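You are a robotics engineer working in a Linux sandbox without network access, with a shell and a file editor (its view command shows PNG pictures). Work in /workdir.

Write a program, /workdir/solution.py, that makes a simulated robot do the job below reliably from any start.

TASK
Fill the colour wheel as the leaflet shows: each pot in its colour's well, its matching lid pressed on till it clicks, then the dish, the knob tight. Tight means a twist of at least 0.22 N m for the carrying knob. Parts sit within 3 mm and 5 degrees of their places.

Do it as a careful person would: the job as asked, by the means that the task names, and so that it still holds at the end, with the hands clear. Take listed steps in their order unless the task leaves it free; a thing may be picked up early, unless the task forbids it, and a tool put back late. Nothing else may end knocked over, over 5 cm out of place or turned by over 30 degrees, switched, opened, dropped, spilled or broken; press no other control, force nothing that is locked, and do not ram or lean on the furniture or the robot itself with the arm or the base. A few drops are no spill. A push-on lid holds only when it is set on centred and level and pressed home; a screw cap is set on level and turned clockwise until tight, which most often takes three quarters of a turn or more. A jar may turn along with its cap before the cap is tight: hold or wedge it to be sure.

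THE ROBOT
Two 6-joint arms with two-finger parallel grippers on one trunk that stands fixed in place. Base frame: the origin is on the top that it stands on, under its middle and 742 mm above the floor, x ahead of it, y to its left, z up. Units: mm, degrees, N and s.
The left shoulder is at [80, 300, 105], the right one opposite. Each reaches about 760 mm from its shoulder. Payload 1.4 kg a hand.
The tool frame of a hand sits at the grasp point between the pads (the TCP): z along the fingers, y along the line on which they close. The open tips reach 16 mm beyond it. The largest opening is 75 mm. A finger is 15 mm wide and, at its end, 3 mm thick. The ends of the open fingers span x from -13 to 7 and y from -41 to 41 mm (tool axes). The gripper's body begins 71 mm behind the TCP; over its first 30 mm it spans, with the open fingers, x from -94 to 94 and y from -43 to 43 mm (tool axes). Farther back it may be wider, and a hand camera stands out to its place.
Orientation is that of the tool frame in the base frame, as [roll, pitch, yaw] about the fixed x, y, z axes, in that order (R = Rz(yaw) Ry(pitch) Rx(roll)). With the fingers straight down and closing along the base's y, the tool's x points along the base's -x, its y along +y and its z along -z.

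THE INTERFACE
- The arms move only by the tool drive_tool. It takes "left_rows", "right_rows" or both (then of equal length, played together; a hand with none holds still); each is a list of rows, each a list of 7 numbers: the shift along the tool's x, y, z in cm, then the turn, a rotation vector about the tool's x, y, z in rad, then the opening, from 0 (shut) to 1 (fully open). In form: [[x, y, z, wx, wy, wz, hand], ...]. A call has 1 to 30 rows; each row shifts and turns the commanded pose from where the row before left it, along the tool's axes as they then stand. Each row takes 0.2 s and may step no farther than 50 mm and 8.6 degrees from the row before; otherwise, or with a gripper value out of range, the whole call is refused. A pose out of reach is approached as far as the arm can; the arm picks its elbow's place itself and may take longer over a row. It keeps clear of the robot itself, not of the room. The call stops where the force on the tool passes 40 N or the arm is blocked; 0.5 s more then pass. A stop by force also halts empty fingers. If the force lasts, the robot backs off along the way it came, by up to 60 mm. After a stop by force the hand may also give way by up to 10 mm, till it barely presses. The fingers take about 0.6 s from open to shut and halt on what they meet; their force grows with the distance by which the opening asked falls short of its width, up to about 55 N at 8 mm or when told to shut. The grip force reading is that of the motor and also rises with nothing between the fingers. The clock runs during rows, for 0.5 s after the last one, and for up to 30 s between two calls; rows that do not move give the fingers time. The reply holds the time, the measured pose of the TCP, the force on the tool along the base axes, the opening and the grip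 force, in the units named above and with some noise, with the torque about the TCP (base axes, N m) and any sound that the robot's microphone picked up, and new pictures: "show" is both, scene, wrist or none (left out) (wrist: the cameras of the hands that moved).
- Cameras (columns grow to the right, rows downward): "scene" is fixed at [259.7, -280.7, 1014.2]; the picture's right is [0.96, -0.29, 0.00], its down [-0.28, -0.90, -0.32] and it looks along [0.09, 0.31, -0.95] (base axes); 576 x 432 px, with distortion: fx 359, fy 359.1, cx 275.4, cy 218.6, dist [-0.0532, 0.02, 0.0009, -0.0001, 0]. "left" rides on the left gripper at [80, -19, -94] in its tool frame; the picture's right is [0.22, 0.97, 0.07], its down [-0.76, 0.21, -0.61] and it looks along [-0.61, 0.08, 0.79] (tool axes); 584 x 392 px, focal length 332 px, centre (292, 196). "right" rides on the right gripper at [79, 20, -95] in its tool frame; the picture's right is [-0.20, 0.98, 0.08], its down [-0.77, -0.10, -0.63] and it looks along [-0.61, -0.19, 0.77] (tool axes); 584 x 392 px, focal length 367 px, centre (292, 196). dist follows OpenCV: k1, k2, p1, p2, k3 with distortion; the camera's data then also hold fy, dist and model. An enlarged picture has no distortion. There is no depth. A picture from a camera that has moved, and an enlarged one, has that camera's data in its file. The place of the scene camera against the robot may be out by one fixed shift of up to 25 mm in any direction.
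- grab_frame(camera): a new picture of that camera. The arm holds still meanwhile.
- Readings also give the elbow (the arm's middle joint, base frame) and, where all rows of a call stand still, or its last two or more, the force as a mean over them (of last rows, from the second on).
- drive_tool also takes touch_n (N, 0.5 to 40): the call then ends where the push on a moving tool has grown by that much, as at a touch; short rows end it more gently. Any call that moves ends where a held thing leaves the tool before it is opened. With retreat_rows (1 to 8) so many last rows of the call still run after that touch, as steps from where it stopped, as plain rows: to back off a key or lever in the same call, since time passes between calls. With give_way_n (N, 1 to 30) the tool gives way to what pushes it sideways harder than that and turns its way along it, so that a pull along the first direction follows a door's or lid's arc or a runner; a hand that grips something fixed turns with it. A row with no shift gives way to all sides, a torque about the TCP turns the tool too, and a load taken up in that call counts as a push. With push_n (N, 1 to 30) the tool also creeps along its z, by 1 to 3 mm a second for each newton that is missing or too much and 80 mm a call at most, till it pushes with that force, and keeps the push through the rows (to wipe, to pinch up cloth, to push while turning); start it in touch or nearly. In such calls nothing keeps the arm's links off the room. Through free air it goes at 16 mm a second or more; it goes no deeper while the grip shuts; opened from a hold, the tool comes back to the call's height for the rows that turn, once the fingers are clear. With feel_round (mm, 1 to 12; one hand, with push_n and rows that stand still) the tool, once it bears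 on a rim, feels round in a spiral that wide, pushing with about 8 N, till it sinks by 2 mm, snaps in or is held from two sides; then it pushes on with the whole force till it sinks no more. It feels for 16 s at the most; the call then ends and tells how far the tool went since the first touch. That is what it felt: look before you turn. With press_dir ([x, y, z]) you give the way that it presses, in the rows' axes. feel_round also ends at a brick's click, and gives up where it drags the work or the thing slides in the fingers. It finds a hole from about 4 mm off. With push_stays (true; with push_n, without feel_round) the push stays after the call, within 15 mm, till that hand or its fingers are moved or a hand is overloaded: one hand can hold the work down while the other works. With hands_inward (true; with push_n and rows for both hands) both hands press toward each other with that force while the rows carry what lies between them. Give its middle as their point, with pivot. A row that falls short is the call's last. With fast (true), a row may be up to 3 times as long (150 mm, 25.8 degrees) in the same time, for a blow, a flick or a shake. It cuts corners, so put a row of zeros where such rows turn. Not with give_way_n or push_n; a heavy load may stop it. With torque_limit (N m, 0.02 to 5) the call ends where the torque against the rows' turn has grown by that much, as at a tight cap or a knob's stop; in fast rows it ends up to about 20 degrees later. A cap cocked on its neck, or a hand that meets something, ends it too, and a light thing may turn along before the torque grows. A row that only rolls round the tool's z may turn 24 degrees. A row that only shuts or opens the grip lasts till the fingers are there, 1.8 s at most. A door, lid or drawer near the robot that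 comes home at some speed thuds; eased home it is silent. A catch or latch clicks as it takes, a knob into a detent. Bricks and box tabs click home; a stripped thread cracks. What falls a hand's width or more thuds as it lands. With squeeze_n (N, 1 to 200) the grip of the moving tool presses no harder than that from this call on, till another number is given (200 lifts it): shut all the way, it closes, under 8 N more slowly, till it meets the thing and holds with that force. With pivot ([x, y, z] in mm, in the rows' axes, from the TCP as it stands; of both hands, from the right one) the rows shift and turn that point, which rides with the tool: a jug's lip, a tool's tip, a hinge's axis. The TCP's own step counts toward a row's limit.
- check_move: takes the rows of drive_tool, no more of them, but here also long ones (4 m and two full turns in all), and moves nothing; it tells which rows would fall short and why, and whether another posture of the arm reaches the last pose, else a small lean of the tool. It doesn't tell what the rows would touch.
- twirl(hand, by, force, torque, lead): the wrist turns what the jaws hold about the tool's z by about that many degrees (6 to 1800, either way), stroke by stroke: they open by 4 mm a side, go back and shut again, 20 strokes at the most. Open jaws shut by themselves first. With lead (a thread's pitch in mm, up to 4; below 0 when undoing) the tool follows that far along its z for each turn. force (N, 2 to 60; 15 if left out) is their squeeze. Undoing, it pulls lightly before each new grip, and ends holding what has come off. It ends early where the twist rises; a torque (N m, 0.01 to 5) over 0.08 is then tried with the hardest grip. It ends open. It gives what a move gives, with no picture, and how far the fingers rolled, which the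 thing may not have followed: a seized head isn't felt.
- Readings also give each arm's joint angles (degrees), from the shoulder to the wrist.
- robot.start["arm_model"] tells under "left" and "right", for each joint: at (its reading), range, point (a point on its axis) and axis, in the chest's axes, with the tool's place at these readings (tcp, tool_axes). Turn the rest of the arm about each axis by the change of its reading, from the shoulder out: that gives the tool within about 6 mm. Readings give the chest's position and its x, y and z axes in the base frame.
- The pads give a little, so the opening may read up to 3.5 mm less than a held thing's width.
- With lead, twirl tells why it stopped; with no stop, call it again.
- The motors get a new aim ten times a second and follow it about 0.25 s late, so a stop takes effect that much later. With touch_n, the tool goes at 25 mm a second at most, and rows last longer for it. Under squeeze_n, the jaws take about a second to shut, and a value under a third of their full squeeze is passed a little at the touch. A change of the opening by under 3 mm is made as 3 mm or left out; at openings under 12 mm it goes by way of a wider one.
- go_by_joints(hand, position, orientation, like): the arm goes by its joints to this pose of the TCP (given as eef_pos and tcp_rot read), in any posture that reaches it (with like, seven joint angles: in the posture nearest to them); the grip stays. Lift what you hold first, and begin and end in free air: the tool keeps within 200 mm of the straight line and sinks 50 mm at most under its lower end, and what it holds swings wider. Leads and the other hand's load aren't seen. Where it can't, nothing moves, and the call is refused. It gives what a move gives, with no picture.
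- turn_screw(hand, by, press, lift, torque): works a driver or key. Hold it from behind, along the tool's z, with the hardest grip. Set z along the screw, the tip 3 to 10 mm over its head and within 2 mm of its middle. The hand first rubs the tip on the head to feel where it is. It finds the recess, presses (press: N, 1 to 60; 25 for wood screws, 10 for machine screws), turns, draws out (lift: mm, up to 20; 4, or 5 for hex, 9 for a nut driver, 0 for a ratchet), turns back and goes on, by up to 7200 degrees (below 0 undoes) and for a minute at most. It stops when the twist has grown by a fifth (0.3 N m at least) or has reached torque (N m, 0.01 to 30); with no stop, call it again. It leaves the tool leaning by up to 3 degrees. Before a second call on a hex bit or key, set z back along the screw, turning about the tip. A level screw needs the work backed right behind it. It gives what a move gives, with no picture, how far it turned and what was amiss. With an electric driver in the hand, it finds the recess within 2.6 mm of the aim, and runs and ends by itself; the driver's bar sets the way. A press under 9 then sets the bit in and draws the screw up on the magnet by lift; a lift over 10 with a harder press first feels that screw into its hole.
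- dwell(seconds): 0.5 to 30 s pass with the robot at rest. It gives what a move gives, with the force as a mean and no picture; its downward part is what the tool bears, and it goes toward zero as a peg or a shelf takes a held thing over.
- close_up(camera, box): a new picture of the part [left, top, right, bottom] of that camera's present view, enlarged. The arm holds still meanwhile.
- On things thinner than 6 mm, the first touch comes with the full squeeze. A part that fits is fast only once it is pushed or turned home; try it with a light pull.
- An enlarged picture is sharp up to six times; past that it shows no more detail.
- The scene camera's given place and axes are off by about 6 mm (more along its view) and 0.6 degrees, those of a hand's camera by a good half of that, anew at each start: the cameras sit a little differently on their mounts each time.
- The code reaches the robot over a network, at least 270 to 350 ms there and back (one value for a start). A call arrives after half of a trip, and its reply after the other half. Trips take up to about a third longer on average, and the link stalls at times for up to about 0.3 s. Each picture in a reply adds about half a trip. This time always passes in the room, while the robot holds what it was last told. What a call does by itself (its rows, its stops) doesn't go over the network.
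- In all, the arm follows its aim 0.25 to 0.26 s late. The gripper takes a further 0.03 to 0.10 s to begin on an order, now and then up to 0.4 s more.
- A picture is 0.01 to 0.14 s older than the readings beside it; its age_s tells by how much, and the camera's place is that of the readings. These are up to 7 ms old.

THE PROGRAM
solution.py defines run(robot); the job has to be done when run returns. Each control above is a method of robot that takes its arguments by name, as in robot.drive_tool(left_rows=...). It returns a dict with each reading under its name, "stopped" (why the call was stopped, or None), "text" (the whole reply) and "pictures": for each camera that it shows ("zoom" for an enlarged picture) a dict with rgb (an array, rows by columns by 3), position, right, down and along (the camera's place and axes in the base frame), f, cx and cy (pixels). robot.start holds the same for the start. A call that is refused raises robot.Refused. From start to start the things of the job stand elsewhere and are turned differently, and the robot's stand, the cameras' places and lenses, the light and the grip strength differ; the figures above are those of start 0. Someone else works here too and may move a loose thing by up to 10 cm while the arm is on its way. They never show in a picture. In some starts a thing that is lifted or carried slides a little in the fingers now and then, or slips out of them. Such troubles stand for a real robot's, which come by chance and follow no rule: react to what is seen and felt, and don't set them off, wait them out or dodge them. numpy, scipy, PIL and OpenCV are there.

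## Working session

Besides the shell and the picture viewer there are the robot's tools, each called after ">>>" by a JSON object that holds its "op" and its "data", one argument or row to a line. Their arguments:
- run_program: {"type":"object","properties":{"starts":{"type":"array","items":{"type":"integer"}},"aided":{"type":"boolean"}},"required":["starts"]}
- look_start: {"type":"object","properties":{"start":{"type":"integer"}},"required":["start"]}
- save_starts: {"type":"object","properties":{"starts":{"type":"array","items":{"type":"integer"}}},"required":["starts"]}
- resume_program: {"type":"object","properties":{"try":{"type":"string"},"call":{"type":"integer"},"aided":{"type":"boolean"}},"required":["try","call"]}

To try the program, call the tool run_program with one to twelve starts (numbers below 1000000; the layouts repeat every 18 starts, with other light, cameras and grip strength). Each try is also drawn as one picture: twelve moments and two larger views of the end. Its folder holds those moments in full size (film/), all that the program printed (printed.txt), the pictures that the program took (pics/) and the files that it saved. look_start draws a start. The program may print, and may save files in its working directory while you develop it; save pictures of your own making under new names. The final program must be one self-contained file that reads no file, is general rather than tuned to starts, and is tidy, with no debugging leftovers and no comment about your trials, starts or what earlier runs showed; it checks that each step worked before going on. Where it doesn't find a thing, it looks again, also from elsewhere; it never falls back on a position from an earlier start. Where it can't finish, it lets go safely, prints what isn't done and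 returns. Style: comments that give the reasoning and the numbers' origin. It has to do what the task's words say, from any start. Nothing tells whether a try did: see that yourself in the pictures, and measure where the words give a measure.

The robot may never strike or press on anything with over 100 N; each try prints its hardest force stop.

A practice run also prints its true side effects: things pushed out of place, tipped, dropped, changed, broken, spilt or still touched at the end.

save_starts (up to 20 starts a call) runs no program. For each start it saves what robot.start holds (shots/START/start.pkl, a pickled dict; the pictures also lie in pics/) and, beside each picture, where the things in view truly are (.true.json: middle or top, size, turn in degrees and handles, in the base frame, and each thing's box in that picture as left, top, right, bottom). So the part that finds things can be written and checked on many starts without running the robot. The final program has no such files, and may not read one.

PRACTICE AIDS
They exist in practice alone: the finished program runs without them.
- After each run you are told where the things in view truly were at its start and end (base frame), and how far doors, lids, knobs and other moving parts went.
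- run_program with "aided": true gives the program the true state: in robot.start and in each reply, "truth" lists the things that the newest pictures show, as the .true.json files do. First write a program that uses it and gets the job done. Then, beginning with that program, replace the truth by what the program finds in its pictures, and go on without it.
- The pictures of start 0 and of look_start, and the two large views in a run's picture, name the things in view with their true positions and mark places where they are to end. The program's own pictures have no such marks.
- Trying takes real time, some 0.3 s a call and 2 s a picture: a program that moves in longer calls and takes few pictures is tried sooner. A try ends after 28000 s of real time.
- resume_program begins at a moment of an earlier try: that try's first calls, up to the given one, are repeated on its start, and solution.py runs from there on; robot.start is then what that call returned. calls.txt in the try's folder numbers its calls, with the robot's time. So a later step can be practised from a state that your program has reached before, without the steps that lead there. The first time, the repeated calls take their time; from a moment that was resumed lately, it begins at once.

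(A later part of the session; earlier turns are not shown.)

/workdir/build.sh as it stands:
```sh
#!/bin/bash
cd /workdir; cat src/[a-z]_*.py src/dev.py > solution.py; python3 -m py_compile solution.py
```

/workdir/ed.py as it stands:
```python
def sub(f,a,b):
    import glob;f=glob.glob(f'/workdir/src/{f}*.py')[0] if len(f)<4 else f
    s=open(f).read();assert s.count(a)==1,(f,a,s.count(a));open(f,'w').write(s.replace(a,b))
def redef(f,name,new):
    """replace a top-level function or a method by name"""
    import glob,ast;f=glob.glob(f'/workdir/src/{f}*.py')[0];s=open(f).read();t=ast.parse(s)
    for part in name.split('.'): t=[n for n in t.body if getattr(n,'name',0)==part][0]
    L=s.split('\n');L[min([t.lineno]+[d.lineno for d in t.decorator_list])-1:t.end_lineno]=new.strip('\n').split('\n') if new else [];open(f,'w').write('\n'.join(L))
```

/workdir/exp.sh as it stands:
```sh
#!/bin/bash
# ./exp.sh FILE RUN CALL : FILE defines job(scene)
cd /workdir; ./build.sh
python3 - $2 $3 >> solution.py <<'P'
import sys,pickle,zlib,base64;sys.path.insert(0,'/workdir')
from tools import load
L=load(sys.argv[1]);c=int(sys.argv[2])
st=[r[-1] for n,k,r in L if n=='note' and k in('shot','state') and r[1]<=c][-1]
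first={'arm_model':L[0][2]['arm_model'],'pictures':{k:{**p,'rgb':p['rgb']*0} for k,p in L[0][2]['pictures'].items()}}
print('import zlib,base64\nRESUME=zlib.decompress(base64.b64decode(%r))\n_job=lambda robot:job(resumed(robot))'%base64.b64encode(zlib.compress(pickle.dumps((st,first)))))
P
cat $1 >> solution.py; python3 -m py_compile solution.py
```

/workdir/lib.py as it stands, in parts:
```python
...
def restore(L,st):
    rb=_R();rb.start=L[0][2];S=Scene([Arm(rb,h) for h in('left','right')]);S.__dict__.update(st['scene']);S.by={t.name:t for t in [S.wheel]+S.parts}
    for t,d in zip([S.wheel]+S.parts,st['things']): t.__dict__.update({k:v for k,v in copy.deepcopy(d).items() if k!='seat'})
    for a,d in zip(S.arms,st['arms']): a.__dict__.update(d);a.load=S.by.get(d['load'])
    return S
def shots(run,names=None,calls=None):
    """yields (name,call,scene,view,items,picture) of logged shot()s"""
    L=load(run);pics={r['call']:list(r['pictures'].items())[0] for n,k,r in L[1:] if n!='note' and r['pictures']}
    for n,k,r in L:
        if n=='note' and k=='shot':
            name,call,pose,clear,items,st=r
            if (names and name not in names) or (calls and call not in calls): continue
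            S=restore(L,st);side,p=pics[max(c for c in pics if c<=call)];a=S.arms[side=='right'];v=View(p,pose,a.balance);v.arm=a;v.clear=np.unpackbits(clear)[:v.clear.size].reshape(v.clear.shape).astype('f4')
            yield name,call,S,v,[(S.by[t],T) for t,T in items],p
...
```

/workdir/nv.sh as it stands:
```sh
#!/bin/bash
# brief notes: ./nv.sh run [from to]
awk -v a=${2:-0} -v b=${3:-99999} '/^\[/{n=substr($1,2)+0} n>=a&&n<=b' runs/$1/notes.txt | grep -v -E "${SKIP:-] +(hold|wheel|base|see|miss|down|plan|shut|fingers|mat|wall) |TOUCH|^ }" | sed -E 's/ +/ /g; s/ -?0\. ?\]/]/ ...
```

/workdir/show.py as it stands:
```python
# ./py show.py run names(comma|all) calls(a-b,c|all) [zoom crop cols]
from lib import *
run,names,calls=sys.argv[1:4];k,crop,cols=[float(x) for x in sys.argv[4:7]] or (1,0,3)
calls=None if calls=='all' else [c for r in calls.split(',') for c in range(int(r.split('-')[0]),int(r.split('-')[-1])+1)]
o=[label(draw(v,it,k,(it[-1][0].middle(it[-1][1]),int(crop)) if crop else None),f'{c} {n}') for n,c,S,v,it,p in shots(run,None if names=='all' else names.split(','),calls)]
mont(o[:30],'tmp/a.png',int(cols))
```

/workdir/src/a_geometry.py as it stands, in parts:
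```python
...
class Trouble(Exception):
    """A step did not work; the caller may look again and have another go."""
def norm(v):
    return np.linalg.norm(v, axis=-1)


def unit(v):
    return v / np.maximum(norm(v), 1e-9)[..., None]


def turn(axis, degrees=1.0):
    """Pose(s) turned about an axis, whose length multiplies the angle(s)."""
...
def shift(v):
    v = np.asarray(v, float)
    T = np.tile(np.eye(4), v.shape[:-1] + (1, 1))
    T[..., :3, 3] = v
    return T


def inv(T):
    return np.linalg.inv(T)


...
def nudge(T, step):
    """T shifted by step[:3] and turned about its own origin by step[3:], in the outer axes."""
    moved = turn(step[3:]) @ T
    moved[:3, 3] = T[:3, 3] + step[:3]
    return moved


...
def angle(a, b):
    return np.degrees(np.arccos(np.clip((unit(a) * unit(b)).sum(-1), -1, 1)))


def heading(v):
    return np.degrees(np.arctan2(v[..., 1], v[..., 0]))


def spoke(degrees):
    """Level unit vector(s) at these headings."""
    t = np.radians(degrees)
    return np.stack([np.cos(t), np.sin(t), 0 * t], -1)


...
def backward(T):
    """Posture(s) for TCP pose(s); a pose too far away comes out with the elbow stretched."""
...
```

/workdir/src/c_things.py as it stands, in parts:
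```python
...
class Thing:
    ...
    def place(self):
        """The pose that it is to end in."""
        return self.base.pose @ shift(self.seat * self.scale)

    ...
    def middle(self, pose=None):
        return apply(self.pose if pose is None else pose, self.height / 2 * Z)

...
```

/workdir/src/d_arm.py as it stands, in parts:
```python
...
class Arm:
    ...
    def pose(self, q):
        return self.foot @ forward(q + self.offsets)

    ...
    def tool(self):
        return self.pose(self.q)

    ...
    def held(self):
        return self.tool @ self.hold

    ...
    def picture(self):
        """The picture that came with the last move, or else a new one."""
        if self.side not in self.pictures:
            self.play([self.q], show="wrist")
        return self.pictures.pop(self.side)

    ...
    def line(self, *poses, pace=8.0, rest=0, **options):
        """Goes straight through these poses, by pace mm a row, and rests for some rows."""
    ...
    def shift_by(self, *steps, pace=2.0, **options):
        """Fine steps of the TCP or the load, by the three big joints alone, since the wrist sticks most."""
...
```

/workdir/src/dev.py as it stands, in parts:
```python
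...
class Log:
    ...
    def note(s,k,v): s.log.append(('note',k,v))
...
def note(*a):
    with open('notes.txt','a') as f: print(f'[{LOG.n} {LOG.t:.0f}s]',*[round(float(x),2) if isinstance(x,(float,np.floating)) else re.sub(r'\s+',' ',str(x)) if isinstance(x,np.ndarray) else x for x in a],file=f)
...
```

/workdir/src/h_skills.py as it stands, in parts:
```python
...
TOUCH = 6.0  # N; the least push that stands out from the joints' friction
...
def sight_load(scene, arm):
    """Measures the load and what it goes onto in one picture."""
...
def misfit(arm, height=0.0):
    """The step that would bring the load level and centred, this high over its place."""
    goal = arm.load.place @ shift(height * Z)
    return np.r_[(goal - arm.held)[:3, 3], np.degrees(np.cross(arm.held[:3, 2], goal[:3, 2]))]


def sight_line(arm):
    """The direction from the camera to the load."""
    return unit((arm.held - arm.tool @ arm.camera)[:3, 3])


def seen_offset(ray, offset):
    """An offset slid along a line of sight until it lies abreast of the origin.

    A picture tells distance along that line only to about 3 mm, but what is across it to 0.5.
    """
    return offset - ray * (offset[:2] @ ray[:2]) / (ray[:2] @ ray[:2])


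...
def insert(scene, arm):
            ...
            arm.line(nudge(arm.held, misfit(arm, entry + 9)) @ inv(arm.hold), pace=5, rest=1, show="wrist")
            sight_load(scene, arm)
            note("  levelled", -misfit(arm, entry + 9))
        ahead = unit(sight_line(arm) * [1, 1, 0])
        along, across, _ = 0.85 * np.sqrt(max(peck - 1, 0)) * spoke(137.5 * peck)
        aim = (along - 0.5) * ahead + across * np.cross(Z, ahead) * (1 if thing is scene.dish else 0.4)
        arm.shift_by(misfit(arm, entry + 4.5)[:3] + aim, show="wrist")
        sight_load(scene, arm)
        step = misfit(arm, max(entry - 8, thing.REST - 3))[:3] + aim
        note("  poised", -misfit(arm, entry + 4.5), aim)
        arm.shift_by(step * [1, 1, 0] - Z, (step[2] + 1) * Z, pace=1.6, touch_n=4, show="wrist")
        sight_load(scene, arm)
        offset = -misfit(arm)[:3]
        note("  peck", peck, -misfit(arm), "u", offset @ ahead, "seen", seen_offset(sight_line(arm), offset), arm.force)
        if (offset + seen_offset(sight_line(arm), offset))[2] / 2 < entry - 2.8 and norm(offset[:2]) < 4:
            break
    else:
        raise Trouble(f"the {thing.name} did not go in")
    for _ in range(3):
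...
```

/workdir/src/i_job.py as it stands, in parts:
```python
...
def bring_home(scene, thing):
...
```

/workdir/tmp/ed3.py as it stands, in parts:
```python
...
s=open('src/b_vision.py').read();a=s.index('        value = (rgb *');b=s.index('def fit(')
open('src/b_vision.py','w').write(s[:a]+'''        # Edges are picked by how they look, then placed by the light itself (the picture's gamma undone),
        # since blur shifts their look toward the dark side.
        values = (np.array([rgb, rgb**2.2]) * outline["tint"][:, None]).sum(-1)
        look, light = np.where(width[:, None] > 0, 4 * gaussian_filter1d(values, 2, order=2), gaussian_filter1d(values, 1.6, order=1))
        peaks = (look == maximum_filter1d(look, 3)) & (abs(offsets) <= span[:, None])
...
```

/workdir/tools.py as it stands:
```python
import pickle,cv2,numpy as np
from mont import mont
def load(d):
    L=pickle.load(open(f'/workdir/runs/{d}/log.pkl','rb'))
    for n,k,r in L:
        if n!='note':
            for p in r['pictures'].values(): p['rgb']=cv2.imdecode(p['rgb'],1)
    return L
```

```bash
cd /workdir && cat > tmp/e1.py <<'E'
from ed import *
sub('h_',', pace=1.6, touch_n=4, show="wrist")',', show="wrist")')
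sub('h_','max(entry - 8, thing.REST - 3)','max(entry - 7, thing.REST - 1.5)')
E
./py tmp/e1.py; cat > exp/p1.py <<'E'
def job(S):
    for t in [S.pots[0],S.pots[2],S.lids[0],S.lids[2]]: bring_home(S,t)
E
./exp.sh exp/p1.py 022_start10 77
```

```text
(no output)
```

>>> {"op": "resume_program", "data": {
  "try": "022_start10",
  "call": 77,
  "aided": true
}}

```text
start 10: the program ran to its end; ended at 512 s after 106 calls; force stops 0; side effects: none; picture: runs/023_start10/film.png
truly, at the start (base frame, mm): red paint pot middle [331.0, 268.0, 22.0], turned -77.0 degrees; orange paint pot middle [310.0, 305.0, 22.0], turned -178.0 degrees; yellow paint pot middle [592.0, 368.0, 22.0], turned 160.0 degrees; green paint pot middle [636.0, -65.0, 22.0], turned -78.0 degrees; teal paint pot middle [604.0, 297.0, 22.0], turned 24.0 degrees; purple paint pot middle [368.0, 451.0, 22.0], turned 110.0 degrees; pink paint pot middle [539.0, 365.0, 22.0], turned -172.0 degrees; mixing dish middle [589.0, -218.0, 16.0], turned -138.0 degrees; red pot lid middle [475.0, -73.0, 11.0], turned -83.0 degrees; green pot lid middle [314.0, -295.0, 7.0], turned 4.0 degrees; teal pot lid middle [388.0, -318.0, 11.0], turned -162.0 degrees; blue pot lid middle [325.0, 131.0, 11.0], turned 147.0 degrees; purple pot lid middle [325.0, 43.0, 11.0], turned 125.0 degrees; pink pot lid middle [447.0, -299.0, 11.0], turned 62.0 degrees; carrying knob middle [459.0, 387.0, 18.0], turned -76.0 degrees; wheel base middle [491.0, 71.0, 53.0], turned -87.0 degrees
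truly, at the end (base frame, mm): red paint pot middle [571.0, 75.0, 38.0], turned -74.0 degrees; orange paint pot middle [310.0, 305.0, 22.0], turned -178.0 degrees; yellow paint pot middle [494.0, -9.0, 38.0], turned 118.0 degrees; green paint pot middle [636.0, -65.0, 22.0], turned -78.0 degrees; teal paint pot middle [604.0, 297.0, 22.0], turned 24.0 degrees; blue paint pot middle [581.0, 436.0, 22.0], turned 62.0 degrees; purple paint pot middle [368.0, 451.0, 22.0], turned 110.0 degrees; pink paint pot middle [539.0, 365.0, 22.0], turned -172.0 degrees; mixing dish middle [589.0, -218.0, 16.0], turned -138.0 degrees; red pot lid middle [571.0, 75.0, 55.0], turned -103.0 degrees; orange pot lid middle [342.0, -80.0, 11.0], turned -40.0 degrees; yellow pot lid middle [494.0, -9.0, 55.0], turned -32.0 degrees; green pot lid middle [314.0, -295.0, 7.0], turned 4.0 degrees; teal pot lid middle [388.0, -318.0, 11.0], turned -162.0 degrees; blue pot lid middle [325.0, 130.0, 11.0], turned 147.0 degrees; pink pot lid middle [447.0, -299.0, 11.0], turned 62.0 degrees
```

```bash
cd /workdir && r=$(ls runs | tail -1); echo $r; SKIP="] +(hold|wheel|base|see|miss|down|plan|shut|fingers|mat|wall|bear|eased|take) |TOUCH|^ " ./nv.sh $r | head -70
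```

```text
023_start10
[0 270s] resumed [-0. 0. 0. -0. 0.]
[0 270s] resumed [-0.1 -0.1 0.2 -0.1 0.2 -0.1]
[0 270s] put red pot final [-19. 44. 67. 34. -18. -22.]
[3 279s] levelled [-1.6 0.6 -3.2 0.2 0.1]
[4 280s] poised [-0.8 0.3 1. 0.2 -0.1] [-0.4 0.3]
[5 283s] peck 0 [ 6.4 -4. 12.2 -0.8 -0.3] u 7.48 seen [ 0.8 0.9 14.6] [-6.7 2.9 4.4]
[6 286s] poised [ 3.8 -3.3 -3.5 -0.6 -0.6] [-0.4 0.3]
[7 288s] peck 1 [-1.6 0.6 7.6 -0.1 0.4] u -1.58 seen [-0.4 -0.4 7.1] [ 1.9 -2.7 0.9]
[8 290s] lowered [-2. 0.4 -0.3 -0.2 0.6] [ 0.8 -1. 5.3]
[13 298s] check red pot [-1.2 0.9 0.1 0.4 0.7] 0.62 0.0
[21 314s] put yellow pot final [-34. 39. 73. 35. -2. -3.]
[24 324s] levelled [-0.2 -0.2 -0.6 0.7 -0.4]
[25 325s] poised [-1.7 1.5 -1.4 0.8 -0.2] [-0.4 0.3]
[26 328s] peck 0 [ 1.7 -1. 11.2 0.5 -0.1] u 2.01 seen [ 0. 0. 12.1] [-3.3 2.4 4.9]
[27 330s] poised [ 1.9 -1.2 -4.3 0.6 -0.1] [-0.4 0.3]
[28 332s] peck 1 [ 0.7 0.1 6.1 0.3 -0.6] u 0.58 seen [0.2 0.4 6.4] [ 0.7 -0.2]
[29 335s] lowered [ 1.6 0.7 0.4 0.5 -0.4] [-0.2 0.9 1.8]
[33 341s] check yellow pot [-1.1 0.6 0.5 0.2 0.4] 0.79 0.0
[42 367s] put red lid [ -60.1 -206.1] [23. 25. 97. 37. 2. -2.]
[57 403s] put red lid final [-19. 42. 68. 34. -19. -21.]
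[60 411s] levelled [-4.7 2.8 -6.3 -0.3 1.3]
[61 413s] poised [ 2. -0. 5.3 -0.4 0.3] [-0.4 0.3]
[62 417s] peck 0 [ 0. 0.6 1.2 -0.1 0.9] u -0.41 seen [0.3 0.4 1.1] [-4.2 0.9 0.4]
[64 421s] > heard: snap
[69 429s] check red lid [ 0.5 -0.4 -0.3 -0.5 -0.2] 0.63 0.0
[78 453s] put yellow lid final [35. 32. 79. 32. -1. -4.]
[81 460s] levelled [-1.7 -0.4 -6.7 -0.4 0.4]
[82 462s] poised [ 0.8 1. 0.9 -0.5 -0.1] [-0.5 -0.2]
[83 465s] peck 0 [ 0.3 0.2 4.9 -0.7 -0.5] u 0.35 seen [-0. 0.1 5. ] [-3.6 -2. -1.4]
[84 467s] poised [-0.3 -0. -5.4 -0.4 -0.2] [-0.5 -0.2]
[85 469s] peck 1 [-0.1 0. 5.9 -0.3 -0.1] u -0.11 seen [-0. 0.1 5.8] [0.7 1.6 0.2]
[86 471s] poised [ 0.8 0.9 -2.4 -0.2 0.1] [-0.3 -0.5]
[87 474s] peck 2 [ 0.3 -0.1 4.3 -0.3 -0.4] u 0.21 seen [ 0.1 -0.1 4.4] [-3.9 -3.3 -2.4]
[88 476s] poised [-0.2 -0.1 -4.8 0. -0.1] [0.1 0.4]
[89 478s] peck 3 [ 0.2 -0. 4.5 -0.1 -0.3] u 0.16 seen [ 0. -0.1 4.6] [-3. -2.9 -0.7]
[90 480s] poised [-0.6 -0.3 -5. 0.1 -0.] [-1.8 -0.8]
[91 482s] peck 4 [-0.5 -0.4 6.4 0.1 -0.4] u -0.61 seen [ 0.1 -0.2 6.1] [-2.6 -2.4 -1. ]
[92 484s] poised [-2.2 -1.2 -2.9 -0. 0.1] [ 1. 0.]
[93 487s] peck 5 [ 0.8 0.2 3.8 -0.8 -1.2] u 0.84 seen [ 0. -0.1 4.2] [-3.4 -3.1 -1.4]
[94 489s] poised [-0.7 -0.4 -5.1 -0.2 -0.1] [-1.2 0.3]
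[95 491s] peck 6 [ 0.4 0.1 5.8 0. -0.1] u 0.39 seen [ 0. -0. 6.] [-3.6 -3.3 -0.2]
[96 493s] poised [-0.7 -0.4 -4.6 0.3 -0.4] [-1.1 -1.2]
[97 496s] peck 7 [-0.3 -0.4 6. 0.2 -0.1] u -0.45 seen [ 0.1 -0.2 5.8] [-4.4 -3.2 0.4]
[98 498s] poised [-0.3 -0.1 -2.1 -0. 0.2] [1.4 0.9]
[99 500s] peck 8 [ 0.7 -0. 3.2 -1. -1.1] u 0.67 seen [ 0.1 -0.3 3.4] [0.6 0.1 0.7]
[101 504s] > heard: snap
[106 512s] check yellow lid [-0.5 -0.1 0.2 -0.8 0.6] 0.6 0.0
[106 512s] cpu 16.69
```

```bash
cd /workdir && cat > tmp/s30.py <<'E'
from lib import *
run,a,b=sys.argv[1],int(sys.argv[2]),int(sys.argv[3])
L=load(run);cmd={}
def P(r,s):
    T=shift(r[s+'_eef_pos']);T[:3,:3]=Rotation.from_euler('xyz',r[s+'_tcp_rot'],degrees=True).as_matrix();return T
M={s:shift([*L[0][2]['arm_model'][s]['point'][0][:2],0]) for s in('left','right')}
for n,k,r in L:
    if n=='note':continue
    for s in('left','right'):
        if n=='start': cmd[s]=P(r,s)
        if s+'_rows' in k:
            c0=cmd[s]
            for w in k[s+'_rows']:
                T=turn(np.degrees(w[3:6]));T[:3,3]=np.array(w[:3])*10;cmd[s]=cmd[s]@T
            if r['stopped']: cmd[s]=P(r,s)
            q=lambda T:backward(inv(M[s])@T)
            if a<=r['call']<=b: print(r['call'],s[0],len(k[s+'_rows']),'dcmd',(q(cmd[s])-q(c0))[:4],'off',(q(cmd[s])-q(P(r,s)))[:5],'dz %.1f offz %.1f'%((cmd[s]-c0)[2,3],(cmd[s]-P(r,s))[2,3]),'STOP' if r['stopped'] else '')
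E
./py tmp/s30.py 023_start10 48 99
```

```text
48 r 2 dcmd [-0.  0. -0.  0.] off [-0.15 -0.41  0.08  0.34  0.34] dz 0.0 offz 2.1 
49 r 20 dcmd [-26.13 -31.22 -42.03  34.65] off [-2.42  0.26 -0.49  0.41  2.66] dz 362.4 offz 0.2 
50 l 29 dcmd [-50.14  55.57  15.27 -48.31] off [-0.57 -0.13  1.39 -1.1  -0.15] dz -387.4 offz -5.3 
51 l 1 dcmd [-0.  0. -0.  0.] off [-0.54 -0.43  1.78 -1.12 -0.07] dz -0.0 offz -5.0 
52 l 2 dcmd [ 0.51 -0.04  1.93 -2.58] off [-0.4  -0.63  2.46 -2.26 -0.3 ] dz -6.5 offz -5.0 
53 l 6 dcmd [ 0.04  1.32  4.33 -6.31] off [-0.41 -0.33  2.23 -2.3  -0.05] dz -27.1 offz -6.1 
54 l 2 dcmd [ 0.08  0.25 -0.11 -0.  ] off [-0.35 -0.24  1.76 -1.57 -0.11] dz -1.7 offz -5.5 
55 l 2 dcmd [-0.  0.  0. -0.] off [-0.32 -0.31  1.85 -1.57 -0.18] dz -0.0 offz -5.4 
56 l 6 dcmd [ 0.08 -2.19 -6.07  8.58] off [-0.39 -0.8   1.07  0.3  -0.1 ] dz 42.0 offz 0.2 
57 l 1 dcmd [-0.  0. -0.  0.] off [-0.37 -0.91  1.35 -0.27 -0.07] dz 0.0 offz 0.7 
58 l 15 dcmd [27.41 -2.98 -6.47 13.28] off [-0.18 -1.56  3.15 -0.85 -0.22] dz 47.5 offz -3.5 
59 l 1 dcmd [ 0. -0.  0. -0.] off [-0.18 -1.58  3.16 -0.88 -0.13] dz -0.0 offz -3.4 
60 l 7 dcmd [-0.05  0.    6.49 -6.32] off [-0.27 -1.03  1.77 -1.3   0.32] dz -29.2 offz 0.6 
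61 l 4 dcmd [-0.07  0.74 -1.4  -0.01] off [-0.33 -0.97  2.31 -1.46  0.32] dz 1.8 offz -2.9 
62 l 11 dcmd [-0.04  1.69  0.18  0.  ] off [-0.28 -0.49  1.72 -0.85  0.36] dz -16.7 offz -4.8 
63 l 5 dcmd [0.01 0.63 0.44 5.31] off [-0.27  0.25  1.63  4.54  1.59] dz -17.1 offz -19.6 
64 l 5 dcmd [ 0.11  0.55  0.16 -3.12] off [-0.23  0.25  2.37  1.36  4.16] dz -2.9 offz -20.6 
65 l 7 dcmd [-0.13 -1.18 -0.6  -2.19] off [-0.16 -0.86  2.18 -0.86 -0.1 ] dz 20.0 offz -3.9 
66 l 2 dcmd [-0. -0.  0. -0.] off [-0.13 -0.62  1.03 -0.77 -0.02] dz 0.0 offz 0.7 
67 l 6 dcmd [ 0.02 -0.23 -8.9   9.53] off [-0.13 -1.36  2.52 -0.5  -0.16] dz 40.2 offz -1.9 
68 l 2 dcmd [ 0. -0.  0. -0.] off [-0.12 -1.33  2.51 -0.9  -0.08] dz -0.0 offz -1.5 
69 l 1 dcmd [ 0. -0.  0. -0.] off [-0.12 -1.33  2.51 -0.9  -0.08] dz -0.0 offz -1.5 
70 l 22 dcmd [ 18.72 -54.28  -6.04  33.85] off [-0.36 -1.92  2.72 -0.22  0.59] dz 336.2 offz -5.1 
71 r 20 dcmd [ 30.83  -5.54  86.62 -59.6 ] off [-0.54 -0.64  0.36 -0.19  1.15] dz -362.9 offz 1.5 
72 r 1 dcmd [0. 0. 0. 0.] off [-0.55 -0.62  0.32 -0.17  1.16] dz 0.0 offz 1.6 
73 r 3 dcmd [ 0.65  1.44  1.28 -2.88] off [-0.08 -0.74  0.7  -0.5   0.62] dz -9.4 offz 0.5 
74 r 6 dcmd [ 0.5   2.85  4.81 -7.83] off [-0.27 -0.6   0.4  -0.58  0.44] dz -27.7 offz 1.9 
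75 r 3 dcmd [-0.24  0.36 -0.39 -0.  ] off [-0.32 -0.59  0.12 -0.13  0.55] dz 0.5 offz 2.6 
76 r 2 dcmd [0. 0. 0. 0.] off [-0.22 -0.7   0.23 -0.14  0.59] dz 0.0 offz 2.5 
77 r 6 dcmd [-0.11 -4.52 -7.02 11.93] off [-0.62 -0.83 -0.22  1.73  0.69] dz 41.7 offz 2.2 
78 r 1 dcmd [ 0.  0.  0. -0.] off [-0.75 -0.84 -0.18  1.31  0.88] dz 0.0 offz 2.9 
79 r 15 dcmd [  6.01  46.32 -64.06  19.73] off [-0.06 -0.64  0.64  0.68  0.21] dz 44.5 offz 0.3 
80 r 1 dcmd [ 0.  0. -0.  0.] off [-0.07 -0.83  1.04  0.27  0.32] dz -0.0 offz 0.2 
81 r 7 dcmd [-0.2  -0.53  7.6  -8.43] off [-0.1  -1.35  1.31 -0.89  0.9 ] dz -27.2 offz 5.3 
82 r 3 dcmd [-0.06 -0.09 -0.27  0.  ] off [-0.18 -1.42  1.5  -0.76  0.93] dz 2.5 offz 4.5 
83 r 8 dcmd [ 0.01  1.33  0.13 -0.02] off [ 0.05 -0.82  1.14 -0.35  0.66] dz -12.4 offz 0.7 
84 r 5 dcmd [-0.02 -1.07  0.35  0.02] off [-0.11 -1.39  1.04  0.01  0.83] dz 7.1 offz 5.6 
85 r 5 dcmd [ 0.02  0.75 -0.08 -0.02] off [ 0.02 -0.72  0.82  0.11  0.77] dz -6.0 offz 0.9 
86 r 4 dcmd [-0.08 -0.84  0.19  0.02] off [-0.05 -1.45  1.62 -0.28  0.7 ] dz 6.0 offz 2.9 
87 r 6 dcmd [-0.04  0.91  0.2  -0.03] off [-0.07 -0.79  1.19  0.18  0.74] dz -9.1 offz -0.8 
88 r 5 dcmd [ 0.03 -0.97  0.1   0.03] off [-0.07 -1.4   1.42 -0.07  0.69] dz 7.7 offz 3.4 
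89 r 5 dcmd [ 0.07  0.96 -0.27 -0.03] off [-0.11 -0.68  0.79  0.4   0.73] dz -6.6 offz 0.3 
90 r 5 dcmd [ 0.01 -1.35  0.62  0.04] off [ 0.01 -1.59  1.37  0.24  0.7 ] dz 7.7 offz 4.7 
91 r 5 dcmd [ 0.04  0.59  0.19 -0.02] off [ 0.03 -0.92  1.13  0.67  0.61] dz -6.2 offz -0.3 
92 r 4 dcmd [-0.08 -0.4  -0.32  0.02] off [-0.06 -1.27  1.48 -0.44  0.69] dz 5.4 offz 2.6 
93 r 7 dcmd [-0.04  1.73 -1.03 -0.04] off [-0.01 -0.69  1.18 -0.36  0.66] dz -8.4 offz -0.7 
94 r 5 dcmd [ 0.11 -1.39  0.59  0.03] off [-0.06 -1.28  1.31 -0.37  0.73] dz 8.2 offz 3.6 
95 r 5 dcmd [ 0.14  0.8  -0.11 -0.02] off [ 0.1  -0.6   0.97  0.08  0.55] dz -6.2 offz -1.0 
96 r 4 dcmd [-0.08 -1.14  0.6   0.03] off [-0.   -1.21  1.08  0.37  0.76] dz 6.0 offz 3.0 
97 r 5 dcmd [-0.03  0.76  0.06 -0.03] off [ 0.03 -0.71  1.17  0.36  0.69] dz -6.8 offz -1.8 
98 r 4 dcmd [ 0.   -0.34 -0.47  0.02] off [ 0.14 -1.02  1.49 -0.33  0.61] dz 5.9 offz 0.2 
99 r 7 dcmd [ 0.03  1.58 -0.69 -0.04] off [ 0.1  -0.44  0.9  -0.08  0.62] dz -9.4 offz -1.6 
```

```bash
cd /workdir && cat > tmp/e1.py <<'E'
from ed import *
redef('h_','insert','''
def insert(scene, arm):
    """Lowers the load into its place. Where it meets a rim, it is lifted, sighted anew and lowered again.

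    The aims wind outward in a spiral, mostly along the line of sight, in which the camera errs most.
    A stop by touch is of no use here, as the joints' friction sets it off at each reversal.
    """
    thing = arm.load
    entry = thing.ENTRY * thing.scale

    def move(*steps, pace=2.0):
        arm.shift_by(*steps, pace=pace, show="wrist")
        sight_load(scene, arm)

    sight_load(scene, arm)
    for peck in range(24):
        if norm(misfit(arm)[3:]) > 2.5 or norm(misfit(arm, entry)[:3]) > 15:
            arm.line(nudge(arm.held, misfit(arm, entry + 12)) @ inv(arm.hold), pace=5, rest=1, show="wrist")
            sight_load(scene, arm)
            note("  levelled", -misfit(arm, entry + 12))
        ahead = unit(sight_line(arm) * [1, 1, 0])
        along, across, _ = 0.85 * np.sqrt(max(peck - 1, 0)) * spoke(137.5 * peck)
        aim = (along - 0.5) * ahead + across * np.cross(Z, ahead) * (1 if thing is scene.dish else 0.4)
        step = misfit(arm, entry + 5)[:3] + aim
        if norm(step[:2]) > 2.5 or abs(step[2]) > 3:
            move(step)
        note("  poised", -misfit(arm, entry + 5), aim[:2])
        # The arm is so soft that aiming this deep presses with no more than about 10 N.
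        step = misfit(arm, max(entry - 9, thing.REST - 4))[:3] + aim
        move(step * [1, 1, 0] - Z, (step[2] + 1) * Z)
        offset = -misfit(arm)[:3]
        note("  peck", peck, -misfit(arm), "u", offset @ ahead, "seen", seen_offset(sight_line(arm), offset), arm.force)
        if (offset + seen_offset(sight_line(arm), offset))[2] / 2 < entry - 2.5 and norm(offset[:2]) < 4:
            break
        move((2 - step[2]) * Z, pace=5)
    else:
        raise Trouble(f"the {thing.name} did not go in")
    for _ in range(3):
        if -misfit(arm, thing.REST)[2] < 2:
            return
        arm.line(shift((misfit(arm, thing.REST)[2] - 2) * Z) @ arm.tool, pace=2, touch_n=TOUCH)
        note("  lowered", -misfit(arm), arm.force)
    raise Trouble(f"the {thing.name} stuck on its way in")
''')
E
./py tmp/e1.py; cat > exp/p1.py <<'E'
def job(S):
    for t in S.pots+S.lids[:4]: bring_home(S,t)
E
./exp.sh exp/p1.py 022_start10 77; SKIP="] +(hold|wheel|base|see|miss|down|plan|shut|fingers|mat|wall|levelled|poised|bear|eased|peck) |TOUCH|^ " ./nv.sh 022_start24 330;  SKIP="] +(hold|wheel|base|see|miss|down|plan|shut|fingers|mat|wall|levelled|poised|bear|eased|peck) |TOUCH|^ " ./nv.sh 022_start10 380
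```

```text
[338 816s] > heard: snap
[343 825s] check yellow lid [ 0. -0.1 -0. -0.4 1.1] 0.54 0.0
[345 830s] take teal lid right [ 24. -6. 133. 42. -2. -29.] pitch 10.0 lean 0.0
[351 842s] put teal lid final [58. 18. 93. 55. 2. -3.]
[361 866s] > heard: snap
[366 874s] check teal lid [ 0. -0.4 0.4 -2. 1.3] 0.44 0.0
[368 881s] take dish right [ 1. 16. 106. 38. 1. -6.] pitch 18.0 lean 0.0
[373 890s] put dish final [47. 22. 82. 56. 3. -3.]
[375 896s] aside [-115.9 31.1] 0.46 1.37
[385 922s] lowered [-0.5 -2. 0.3 -1.7 1.8] [-1. 0.8 1.1]
[389 928s] check dish [-0. -0.1 0.1 -0.2 0.] 0.85 0
[389 928s] TROUBLE the knob is out of the hands' reach
[389 928s] TROUBLE the knob is out of the hands' reach
[389 928s] TROUBLE the knob is out of the hands' reach
[389 928s] TROUBLE the knob is out of the hands' reach
[389 928s] TROUBLE the knob is out of the hands' reach
[389 928s] TROUBLE the knob is out of the hands' reach
[389 928s] Traceback (most recent call last):
<run_path>.Trouble: the knob is not in its place

[389 928s] cpu 108.12
[405 978s] > heard: snap
[410 987s] check teal lid [-0.3 -0.4 0.8 -1.6 0.5] 0.56 0.0
[412 993s] take dish right [10. 30. 96. 9. -4. -6.] pitch 42.0 lean 0.0
[421 1007s] put dish final [41. 35. 71. 28. 3.]
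[423 1013s] aside [-115.9 31.1] 0.48 1.24
[435 1045s] lowered [-2.4 0.4 1.3 -1.9 3.4] [ 3.6 3.2 -1.1]
[440 1051s] check dish [-0.1 -0.1 0.1 -0.1 0.1] 0.8 0
[443 1064s] take knob left [ 14. 15. 114. 21. -6. -9.] pitch 34.0 lean 0.0
[448 1074s] > the held thing left the tool
[448 1074s] TROUBLE the knob slipped out
[457 1099s] take knob left [ 14. 16. 112. 21. -7. -10.] pitch 34.0 lean 0.0
[463 1109s] put knob final [-27. 28. 74. 46. -1. -1.]
[515 1220s] TROUBLE the knob did not go in
[516 1222s] put knob final [-27. 32. 68. 53. -1.]
[570 1331s] TROUBLE the knob did not go in
[571 1333s] put knob final [-27. 32. 67. 53. -1.]
[624 1441s] TROUBLE the knob did not go in
[625 1444s] put knob final [-27. 33. 65. 55. -1.]
[677 1551s] lowered [-2.8 2.2 6.9 0.1 0.1] [-5.6 2.6 -2.5]
[678 1553s] lowered [-3.6 1.3 6.2 0.1 0.2] [-0.4 0. 5.5]
[679 1554s] lowered [-3. 1.4 6.6 -0. -0.1] [-5.2 3.6 -2.3]
[679 1554s] TROUBLE the knob stuck on its way in
[680 1557s] put knob final [-27. 37. 58. 62. -1.]
[690 1575s] lowered [-3.6 1.6 6.6 0.2 0.1] [ 2.4 -0.6 4.6]
[691 1577s] lowered [-3.1 1.6 6.3 0.1 -0.1] [-5.6 2.5 -2.8]
[692 1578s] lowered [-3.2 2.1 5.6 0.1 -0.] [-0.2 0. 4.5]
[692 1578s] TROUBLE the knob stuck on its way in
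[693 1580s] Traceback (most recent call last):
<run_path>.Trouble: the knob is not in its place

[693 1580s] cpu 127.32
```

>>> {"op": "resume_program", "data": {
  "try": "022_start10",
  "call": 77,
  "aided": true
}}

```text
start 10: the program ran to its end; ended at 988 s after 311 calls; force stops 0; side effects: none; picture: runs/024_start10/film.png
truly, at the start (base frame, mm): red paint pot middle [331.0, 268.0, 22.0], turned -77.0 degrees; orange paint pot middle [310.0, 305.0, 22.0], turned -178.0 degrees; yellow paint pot middle [592.0, 368.0, 22.0], turned 160.0 degrees; green paint pot middle [636.0, -65.0, 22.0], turned -78.0 degrees; teal paint pot middle [604.0, 297.0, 22.0], turned 24.0 degrees; purple paint pot middle [368.0, 451.0, 22.0], turned 110.0 degrees; pink paint pot middle [539.0, 365.0, 22.0], turned -172.0 degrees; mixing dish middle [589.0, -218.0, 16.0], turned -138.0 degrees; red pot lid middle [475.0, -73.0, 11.0], turned -83.0 degrees; green pot lid middle [314.0, -295.0, 7.0], turned 4.0 degrees; teal pot lid middle [388.0, -318.0, 11.0], turned -162.0 degrees; blue pot lid middle [325.0, 131.0, 11.0], turned 147.0 degrees; purple pot lid middle [325.0, 43.0, 11.0], turned 125.0 degrees; pink pot lid middle [447.0, -299.0, 11.0], turned 62.0 degrees; carrying knob middle [459.0, 387.0, 18.0], turned -76.0 degrees; wheel base middle [491.0, 71.0, 53.0], turned -87.0 degrees
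truly, at the end (base frame, mm): red paint pot middle [571.0, 74.0, 38.0], turned -74.0 degrees; orange paint pot middle [551.0, 18.0, 38.0], turned 154.0 degrees; yellow paint pot middle [496.0, -8.0, 38.0], turned 120.0 degrees; green paint pot middle [439.0, 12.0, 38.0], turned -70.0 degrees; teal paint pot middle [412.0, 66.0, 38.0], turned -16.0 degrees; blue paint pot middle [434.0, 123.0, 38.0], turned -19.0 degrees; purple paint pot middle [487.0, 149.0, 38.0], turned -21.0 degrees; pink paint pot middle [545.0, 130.0, 38.0], turned 168.0 degrees; mixing dish middle [590.0, -218.0, 16.0], turned -138.0 degrees; red pot lid middle [571.0, 74.0, 55.0], turned -102.0 degrees; orange pot lid middle [551.0, 18.0, 55.0], turned -40.0 degrees; yellow pot lid middle [496.0, -8.0, 55.0], turned -30.0 degrees; green pot lid middle [439.0, 12.0, 55.0], turned 55.0 degrees; teal pot lid middle [388.0, -318.0, 11.0], turned -162.0 degrees; blue pot lid middle [325.0, 131.0, 11.0], turned 147.0 degrees; purple pot lid middle [325.0, 43.0, 11.0], turned 125.0 degrees
```

```bash
cd /workdir && r=$(ls runs | tail -1); echo $r; SKIP="] +(hold|wheel|base|see|miss|down|plan|shut|fingers|mat|wall|bear|eased|take|levelled) |TOUCH|^ " ./nv.sh $r | head -120
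```

```text
024_start10
[0 270s] resumed [-0. 0. 0. -0. 0.]
[0 270s] resumed [-0.1 -0.1 0.2 -0.1 0.2 -0.1]
[0 270s] put red pot final [-19. 44. 67. 34. -18. -22.]
[4 281s] poised [ 0.3 -0.5 -1.2 0.8 1.5] [-0.4 0.3]
[5 284s] peck 0 [ 0.4 -0.7 11. 1.2 3.3] u 0.73 seen [-0.1 -0.2 11.3] [-11.3 5.8 9.8]
[8 290s] poised [ 1.2 1.3 7.1 -4. -5.3] [-0.4 0.3]
[9 294s] peck 1 [ 1.9 -1.4 1.5 -3.8 -3.2] u 2.36 seen [0.2 0.2 2.1] [-4.1 0.4 2.4]
[13 300s] check red pot [ 0.2 0.2 -0.1 0.3 -0.1] 0.59 0.0
[22 318s] put orange pot final [-36. 49. 60. 41. 31. 39.]
[26 330s] poised [-0. -0.4 -1.3 0.2 1.4] [-0.5 -0.2]
[27 332s] peck 0 [1.2 0.7 7.9 1.1 1.4] u 1.36 seen [-0.1 0.2 8.3] [-5.7 1.3 4.4]
[28 335s] lowered [1.2 0.7 8.3 1.6 0.9] [-4.5 1.2 0.7]
[29 336s] lowered [2.5 0.9 9.7 1.4 1.1] [-5.5 4. -0.5]
[30 338s] lowered [ 4.2 0.8 10.3 1.4 0.5] [-4.4 3.1 -0.5]
[30 338s] TROUBLE the orange pot stuck on its way in
[31 340s] put orange pot final [-36. 48. 62. 39. 32. 39.]
[35 348s] poised [-0.8 -0.5 0.5 0.9 1.3] [-0.5 -0.2]
[36 351s] peck 0 [2.5 0.2 8.9 2.3 1.4] u 2.4 seen [ 0.2 -0.6 9.5] [-8.1 5.5 5.8]
[37 353s] poised [ 0.7 -1.7 -2.8 1. 1.3] [-0.5 -0.2]
[38 356s] peck 1 [ 1.9 -0.8 9.6 1.3 1.3] u 1.58 seen [ 0.4 -1.3 10. ] [-4.7 5.6 1.1]
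[39 358s] poised [-0.5 -0.5 -1.9 0.8 1.3] [-0.3 -0.5]
[40 361s] peck 2 [-0.1 -0.6 10.7 2.2 -2.9] u -0.31 seen [ 0.2 -0.5 10.6] [-5.5 5.2 -0.4]
[43 367s] poised [-2.3 -0.9 1.6 0.1 0.9] [0.1 0.4]
[44 370s] peck 3 [3. 2. 2.6 1.4 0.1] u 3.49 seen [-0.3 0.9 4. ] [-5.1 2.6 0.5]
[45 372s] lowered [3.1 1.7 3.7 1.5 0.1] [-6. 4.2 -1.7]
[46 374s] lowered [3.1 1.4 3.4 1.5 0.] [-5.3 3.9 -1.8]
[47 375s] lowered [2.8 0.8 3.7 1.5 0.] [ 1.7 -1. -0.1]
[47 375s] TROUBLE the orange pot stuck on its way in
[48 377s] put orange pot final [-29. 46. 63. 38. -0. 2.]
[51 384s] poised [-0.9 0.8 1. 1.2 2.] [-0.5 0.2]
[52 387s] peck 0 [ 6.5 -4. 12.2 1. 1.7] u 7.51 seen [-0.5 -1.2 14.9] [-5.5 3.4 2.8]
[55 394s] poised [ 2.5 -0.8 5.9 -0.2 0.8] [-0.5 0.2]
[56 398s] peck 1 [ 2.6 -1.9 4. -2. -3.4] u 3.11 seen [-0.3 -0.8 4.8] [-2.9 1.1 -0.4]
[57 400s] lowered [ 2.3 -1.2 1.2 -1.9 -3.4] [-4.3 2.7 -1. ]
[61 406s] check orange pot [-1.2 0.4 0.3 0. 0.3] 0.64 0.0
[72 426s] put yellow pot final [-34. 40. 72. 36. -2. -2.]
[75 435s] poised [-1.4 1.8 1.6 0.4 1.2] [-0.4 0.3]
[76 439s] peck 0 [ 2.5 -2.5 6.4 0.6 1.2] u 3.43 seen [-0.5 -0.8 7.5] [-3.8 3.3 -0.4]
[77 441s] lowered [ 2.2 -0.4 -1.4 1. 1.1] [-4.5 3.1 -1.5]
[81 447s] check yellow pot [ 0.3 -0.1 -0.1 -0.1 -0.2] 0.78 0.0
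[92 473s] put green pot final [ 40. 16. 115. -5. 3. 1.]
[96 483s] poised [ 6.1 4.3 -1.6 -4.7 6.8] [-0.4 -0.3]
[97 486s] peck 0 [ 7.9 5.5 13.7 -4.2 6.2] u 9.6 seen [-0.1 0.2 16.7] [-2.7 -1.4 10.1]
[100 492s] poised [-0.8 -1.1 2.1 0.7 0.1] [-0.4 -0.3]
[101 496s] peck 1 [ 0.6 1.4 0.8 -0.7 1.5] u 1.28 seen [-0.5 0.7 1.1] [-5.5 -2.9 1.3]
[105 502s] check green pot [ 2.2 1.6 -0.7 0. -0.4] 0.77 0.0
[116 527s] put teal pot final [-32. 17. 106. 27. -3. -4.]
[120 538s] poised [ 0.6 -2.1 0.3 0.3 0.4] [-0.4 0.3]
[121 541s] peck 0 [ 2.4 -1.9 1.6 1.4 1.1] u 3.0 seen [-0.2 -0.3 3.1] [-3.9 1.6 -0.4]
[125 547s] check teal pot [-0.1 -0.2 -0.2 0. -0.1] 0.77 0.0
[137 573s] put blue pot final [-23. 8. 123. 7. -4. -2.]
[142 588s] poised [-1.9 -0.9 1.2 -1. -0.5] [-0.5 0.2]
[143 591s] peck 0 [ 0.3 0.3 2.4 -0.4 1.4] u 0.17 seen [0.2 0.4 2.4] [-2.3 0.3 0.2]
[144 593s] lowered [ 0.1 0.1 0.7 -0.3 1.5] [-0.4 1. 1.6]
[148 600s] check blue pot [ 1.3 -0.4 -0.4 0. -0.1] 0.73 0.0
[158 622s] put purple pot final [-10. 17. 116. 3. -29. -24.]
[163 638s] poised [ 0.8 -1.2 -0.3 0.7 0.3] [-0.4 0.3]
[164 642s] peck 0 [-0.8 -0.9 1.5 0.5 2.] u -0.01 seen [-0.8 -0.9 1.5] [ 0.1 -0.3 1.7]
[168 648s] check purple pot [ 0.4 -1.6 -0.3 -0.3 -0.4] 0.57 0.0
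[178 667s] put pink pot final [-19. 36. 79. 34. 1. 2.]
[182 676s] poised [-1.8 -0.7 -2.3 0.4 1.5] [-0.5 0.1]
[183 679s] peck 0 [ 2.7 -0.3 12.1 0.8 1.4] u 2.68 seen [ 0. 0.2 13.5] [-8. 2.8 8.4]
[184 681s] poised [ 1. 1. -1.5 0.9 1.4] [-0.5 0.1]
[185 684s] peck 1 [ 1.1 0.3 5.4 0.9 1.6] u 1.01 seen [0.1 0.5 5.9] [-0.5 0.9 0.2]
[186 686s] lowered [ 1.3 0.5 0.9 0.9 1.7] [-2.1 -0.8 3.7]
[190 692s] check pink pot [ 0.9 -0.1 -0.5 -0.2 0.] 0.75 0.0
[199 718s] put red lid [ -60.1 -206.1] [23. 25. 97. 36. 3. -1.]
[214 756s] put red lid final [-19. 42. 67. 36. -18. -21.]
[218 766s] poised [ 0. 0.8 0.2 0.6 1.] [-0.4 0.3]
[219 769s] peck 0 [ 4.6 -3.3 6.1 -0.1 1.1] u 5.65 seen [0.3 0.3 7.6] [-4. 1. 7.2]
[221 773s] poised [-1.6 -0.4 0.4 0.4 1.3] [-0.4 0.3]
[222 776s] peck 1 [ 0.8 -1.1 4.8 0.7 1.8] u 1.27 seen [-0.2 -0.2 5.1] [-1.7 0.5 1.3]
[224 780s] poised [-2.1 0.3 0.4 0.5 1.3] [-0.5]
[225 783s] peck 2 [ 0.6 -0.8 1.9 0.8 2.2] u 1.0 seen [-0.1 -0.2 2.2] [-4.9 1.5 0.3]
[227 787s] > heard: snap
[232 796s] check red lid [ 0.6 -0.5 -0.2 -1. 0.2] 0.74 0.0
[241 820s] put orange lid final [34. 38. 73. 22. 0. -2.]
[245 830s] poised [-1.6 -1.1 -1.7 -0.5 1.2] [-0.5 -0.2]
[246 833s] peck 0 [ 3. 1.6 2.1 -0.9 1.5] u 3.39 seen [-0.1 0.2 3. ] [-0.9 -1.7 2.4]
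[248 837s] > heard: snap
[253 845s] check orange lid [ 0.8 0.3 -0.2 -0.2 0.2] 0.71 0.0
[261 863s] put yellow lid final [34. 32. 79. 31. 1. -2.]
[265 873s] poised [ 2.1 1. -0.1 -0.4 1.2] [-0.5 -0.2]
[266 876s] peck 0 [ 2.5 1.1 1.2 -0.9 2.] u 2.74 seen [ 0. -0. 2.4] [-5.2 -3. 2. ]
[268 880s] > heard: snap
[273 888s] check yellow lid [ 0.1 0. -0.1 -0.1 0.2] 0.71 0.0
[275 896s] route right [ 2. -44. 157. 18. 7. 21.] spare -3.38 5
[278 905s] route right [ 18. -17. 89. 82. -11. -92.] spare -5.57 5
[299 960s] put green lid final [40. 35. 70. 48. 2.]
[303 972s] poised [-0. 0.8 4.4 -0.8 1.1] [-0.4 -0.3]
[304 976s] peck 0 [ 2.6 1.1 1.4 -1.4 2.3] u 2.81 seen [ 0.3 -0.4 3.3] [-2.8 -2.1 1.4]
[306 980s] > heard: snap
[311 988s] check green lid [ 0. 0. 0.3 1.3 -0.] 0.51 0.0
[311 988s] cpu 48.97
```

```bash
cd /workdir && cat > tmp/s31.py <<'E'
from lib import *
# per call: true and seen offset (u,v,z) of the load from its place
def tname(n): return n.replace('paint ','').replace('pot lid','lid').replace('mixing ','').replace('carrying ','')
run=sys.argv[1];lo,hi=map(int,sys.argv[2:4])
L=load(run);R={r['call']:r for n,k,r in L if n!='note'};ST={r[1]:r[2] for n,k,r in L if n=='note' and k=='state'};known={}
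seen={r[1] for n,k,r in L if n=='note' and k=='shot' and r[0]=='hold'};np.set_printoptions(precision=1);last=None
for c,r in R.items():
    now={tname(t['name']):t for t in r.get('truth',[])};known.update(now)
    if c not in seen or c not in ST or not lo<=c<=hi: continue
    S=restore(L,ST[c]);a=[a for a in S.arms if a.side in r['pictures']][0];t=a.load
    if t is None or t.name not in now: continue
    b=t.base;bn='wheel base' if b is S.wheel else b.name
    if bn not in known: continue
    W=turn(Z,-heading(S.stand[:3,0]))[:3,:3]
    if 'wheel base' in known: W=turn(Z,known['wheel base']['yaw']+90)[:3,:3]
    nominal=t.middle(t.place)-b.middle()
    true=(np.array(now[t.name]['centre'])-known[bn]['centre'])@W-nominal@S.wheel.pose[:3,:3];vis=(t.middle(a.held)-b.middle()-nominal)@S.wheel.pose[:3,:3]
    if norm(true)>60: continue
    u=unit((a.held[:3,3]-(a.tool@a.camera)[:3,3])*[1,1,0]);B=np.array([u,np.cross(Z,u),Z])
    if t.name!=last: print(t.name,a.side,'pitch',round(angle(a.tool[:3,0],Z)-90));last=t.name
    print('  ',c,'true',B@true,'err',B@(vis-true),'' if bn in now else '(old)')
E
./py tmp/s31.py 024_start10 0 280 | tr -s ' ' | paste - - | column -t -s$'\t' | head -70
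```

```text
bash: column: command not found
```

```bash
cd /workdir && ./py tmp/s31.py 024_start10 0 280 | sed 's/true//; s/ \+/ /g; s/\[ /[/g' | awk '/pitch/{printf "\n%s\n",$0;next}{printf "%s |",$0}' | head -c 6000
```

```text
yellow pot left pitch 35
 74 [3.1 -4.1 45.7] err [2.8 0.5 -4.2]  | 75 [-5. 0.7 21.7] err [3.3 0.2 -4.2]  | 76 [-0.6 -1.5 10.7] err [4.4 0.6 -4.2]  |
green pot right pitch 49
 94 [0.5 -3.6 41.7] err [-9.8 1.3 2.9] (old) | 95 [12.1 0.2 19.7] err [-9.8 1.4 3.3] (old) | 96 [10.7 0.1 13.7] err [-0.6 0.1 0.3] (old) | 97 [12.9 -0.3 13.7] err [-1. 0.6 -0.1] (old) | 98 [3.7 -1. 11.7] err [-0.4 0.8 -0.6] (old) | 99 [-2.7 -1.2 22.7] err [-1.5 0.6 0.5] (old) | 100 [-0.5 -1.6 17.7] err [-0.8 0.8 0.2] (old) |
teal pot left pitch 33
 118 [-1.6 2.8 38.7] err [-0.9 -0.4 0.1] (old) | 119 [1.2 -0.3 23.7] err [-1.2 0.3 -0.1] (old) | 120 [3. -1.6 16.7] err [-1.2 0. -0.6] (old) |
blue pot left pitch 44
 140 [-6.7 -0.8 43.7] err [-1. 0.5 -0.4] (old) | 141 [1.3 -2.2 21.7] err [0.8 1.1 -1.1] (old) | 142 [-0. -1.6 16.7] err [-1.7 0.3 0.3] (old) | 143 [2.8 -0.6 2.7] err [-2.3 1.3 -0.3] (old) |
purple pot left pitch 53
 161 [-1.5 -1. 42.7] err [-1.6 0.4 -0.1] (old) | 162 [-0.1 -1.2 20.7] err [-0.9 0.3 -0.5] (old) | 163 [2.1 -0.7 16.7] err [-0.5 0.3 -1.2] (old) |
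pink pot left pitch 35
 180 [-0.8 -4.6 44.7] err [1.1 1.4 -0.7] (old) | 181 [-6.4 -1.3 21.7] err [0.6 1. -0. ] (old) | 182 [-1.2 -2.6 13.7] err [-0. 1.6 -0.1] (old) | 183 [3.6 -1. 11.7] err [-0.5 0.9 0.5] (old) | 184 [1.5 -0.3 14.7] err [-0.3 1.2 -0.4] (old) | 185 [0.7 -1.4 5.7] err [0.9 1.6 -0.3] (old) |
red lid left pitch 42
 216 [-5. 0.1 45.3] err [0.7 -0.2 0.4]  | 217 [-2.8 0.5 17.3] err [-0.2 -0.2 0.5]  | 218 [-0. 0.1 11.3] err [-0.3 0.5 0.6]  | 219 [4.3 0.9 6.3] err [1.4 -0.4 -0.2]  | 220 [3.5 0.3 10.3] err [0.5 -0.3 -0.1]  | 221 [-1.6 -1.1 11.3] err [0.9 -0.2 0.7]  | 222 [1.4 -0.1 4.3] err [0.2 -0.2 0.4]  | 223 [-0. 0.1 15.3] err [0.5 -0.5 0.5]  | 224 [-1.6 -1.1 11.3] err [0.1 -0. 0.8]  | 225 [0.6 -0.7 1.3] err [0.7 0.6 0.5]  |
orange lid right pitch 43
 243 [0. 0.1 42.3] err [0.2 0.4 0.9]  | 244 [-3.6 -0.3 16.3] err [0.6 -0.2 0. ]  | 245 [-2.2 0.1 9.3] err [0.5 -0.5 0.6]  | 246 [1.4 0.5 2.3] err [2.2 -0.3 -0.2]  |
yellow lid right pitch 33
 263 [-0.5 -3. 39.3] err [0.6 0.1 0.5]  | 264 [-3.6 -0.3 18.3] err [0.9 -0.6 0.3]  | 265 [1.4 0.5 11.3] err [1.1 -0.6 0.3]  | 266 [0.9 -0.3 1.3] err [2.1 0.3 -0.1]  |
```

```bash
cd /workdir && ./py show.py 024_start10 hold 26,27,44,47,72,74,75,76,92,94,95,96 2 190 4; grep -E "^\[(26|27|44|47|72|74|75|76|92|94|95|96) .* hold" runs/024_start10/notes.txt
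```

```text
[26 330s]    hold [ 0.1 -0.1 -0.2 0.2 0.2 -0.2] 58 89
[27 332s]    hold [ 0.1 0.1 -0. -0.2 -0. 0.2] 36 89
[44 370s]    hold [-3.2 0.7 2.4 -0.8 -2.1 0.6] 50 112
[72 426s]    hold [-1.7 -0.6 3.4 1.8 9.2 -1.7] 32 89
[74 433s]    hold [-0.3 -0.9 1.5 1.8 9.3 -1.7] 37 89
[75 435s]    hold [ 0.3 -0. -0.4 -0. 0.6 0. ] 33 89
[76 439s]    hold [ 2. -0.8 -2.1 0.1 0.5 -0.1] 28 89
[92 473s]    hold [ 0.5 -0.5 -2.3 0.1 -0.2 -0.1] 47 85
[94 478s]    hold [ 1.9 1.2 -5.8 0.7 -7.5 -0.6] 36 89
[95 480s]    hold [-3.6 -1.2 4.3 0.1 0.8 -0.1] 30 89
[96 483s]    hold [-2.3 -1.6 6.7 -0.4 7.9 0.5] 48 85
```

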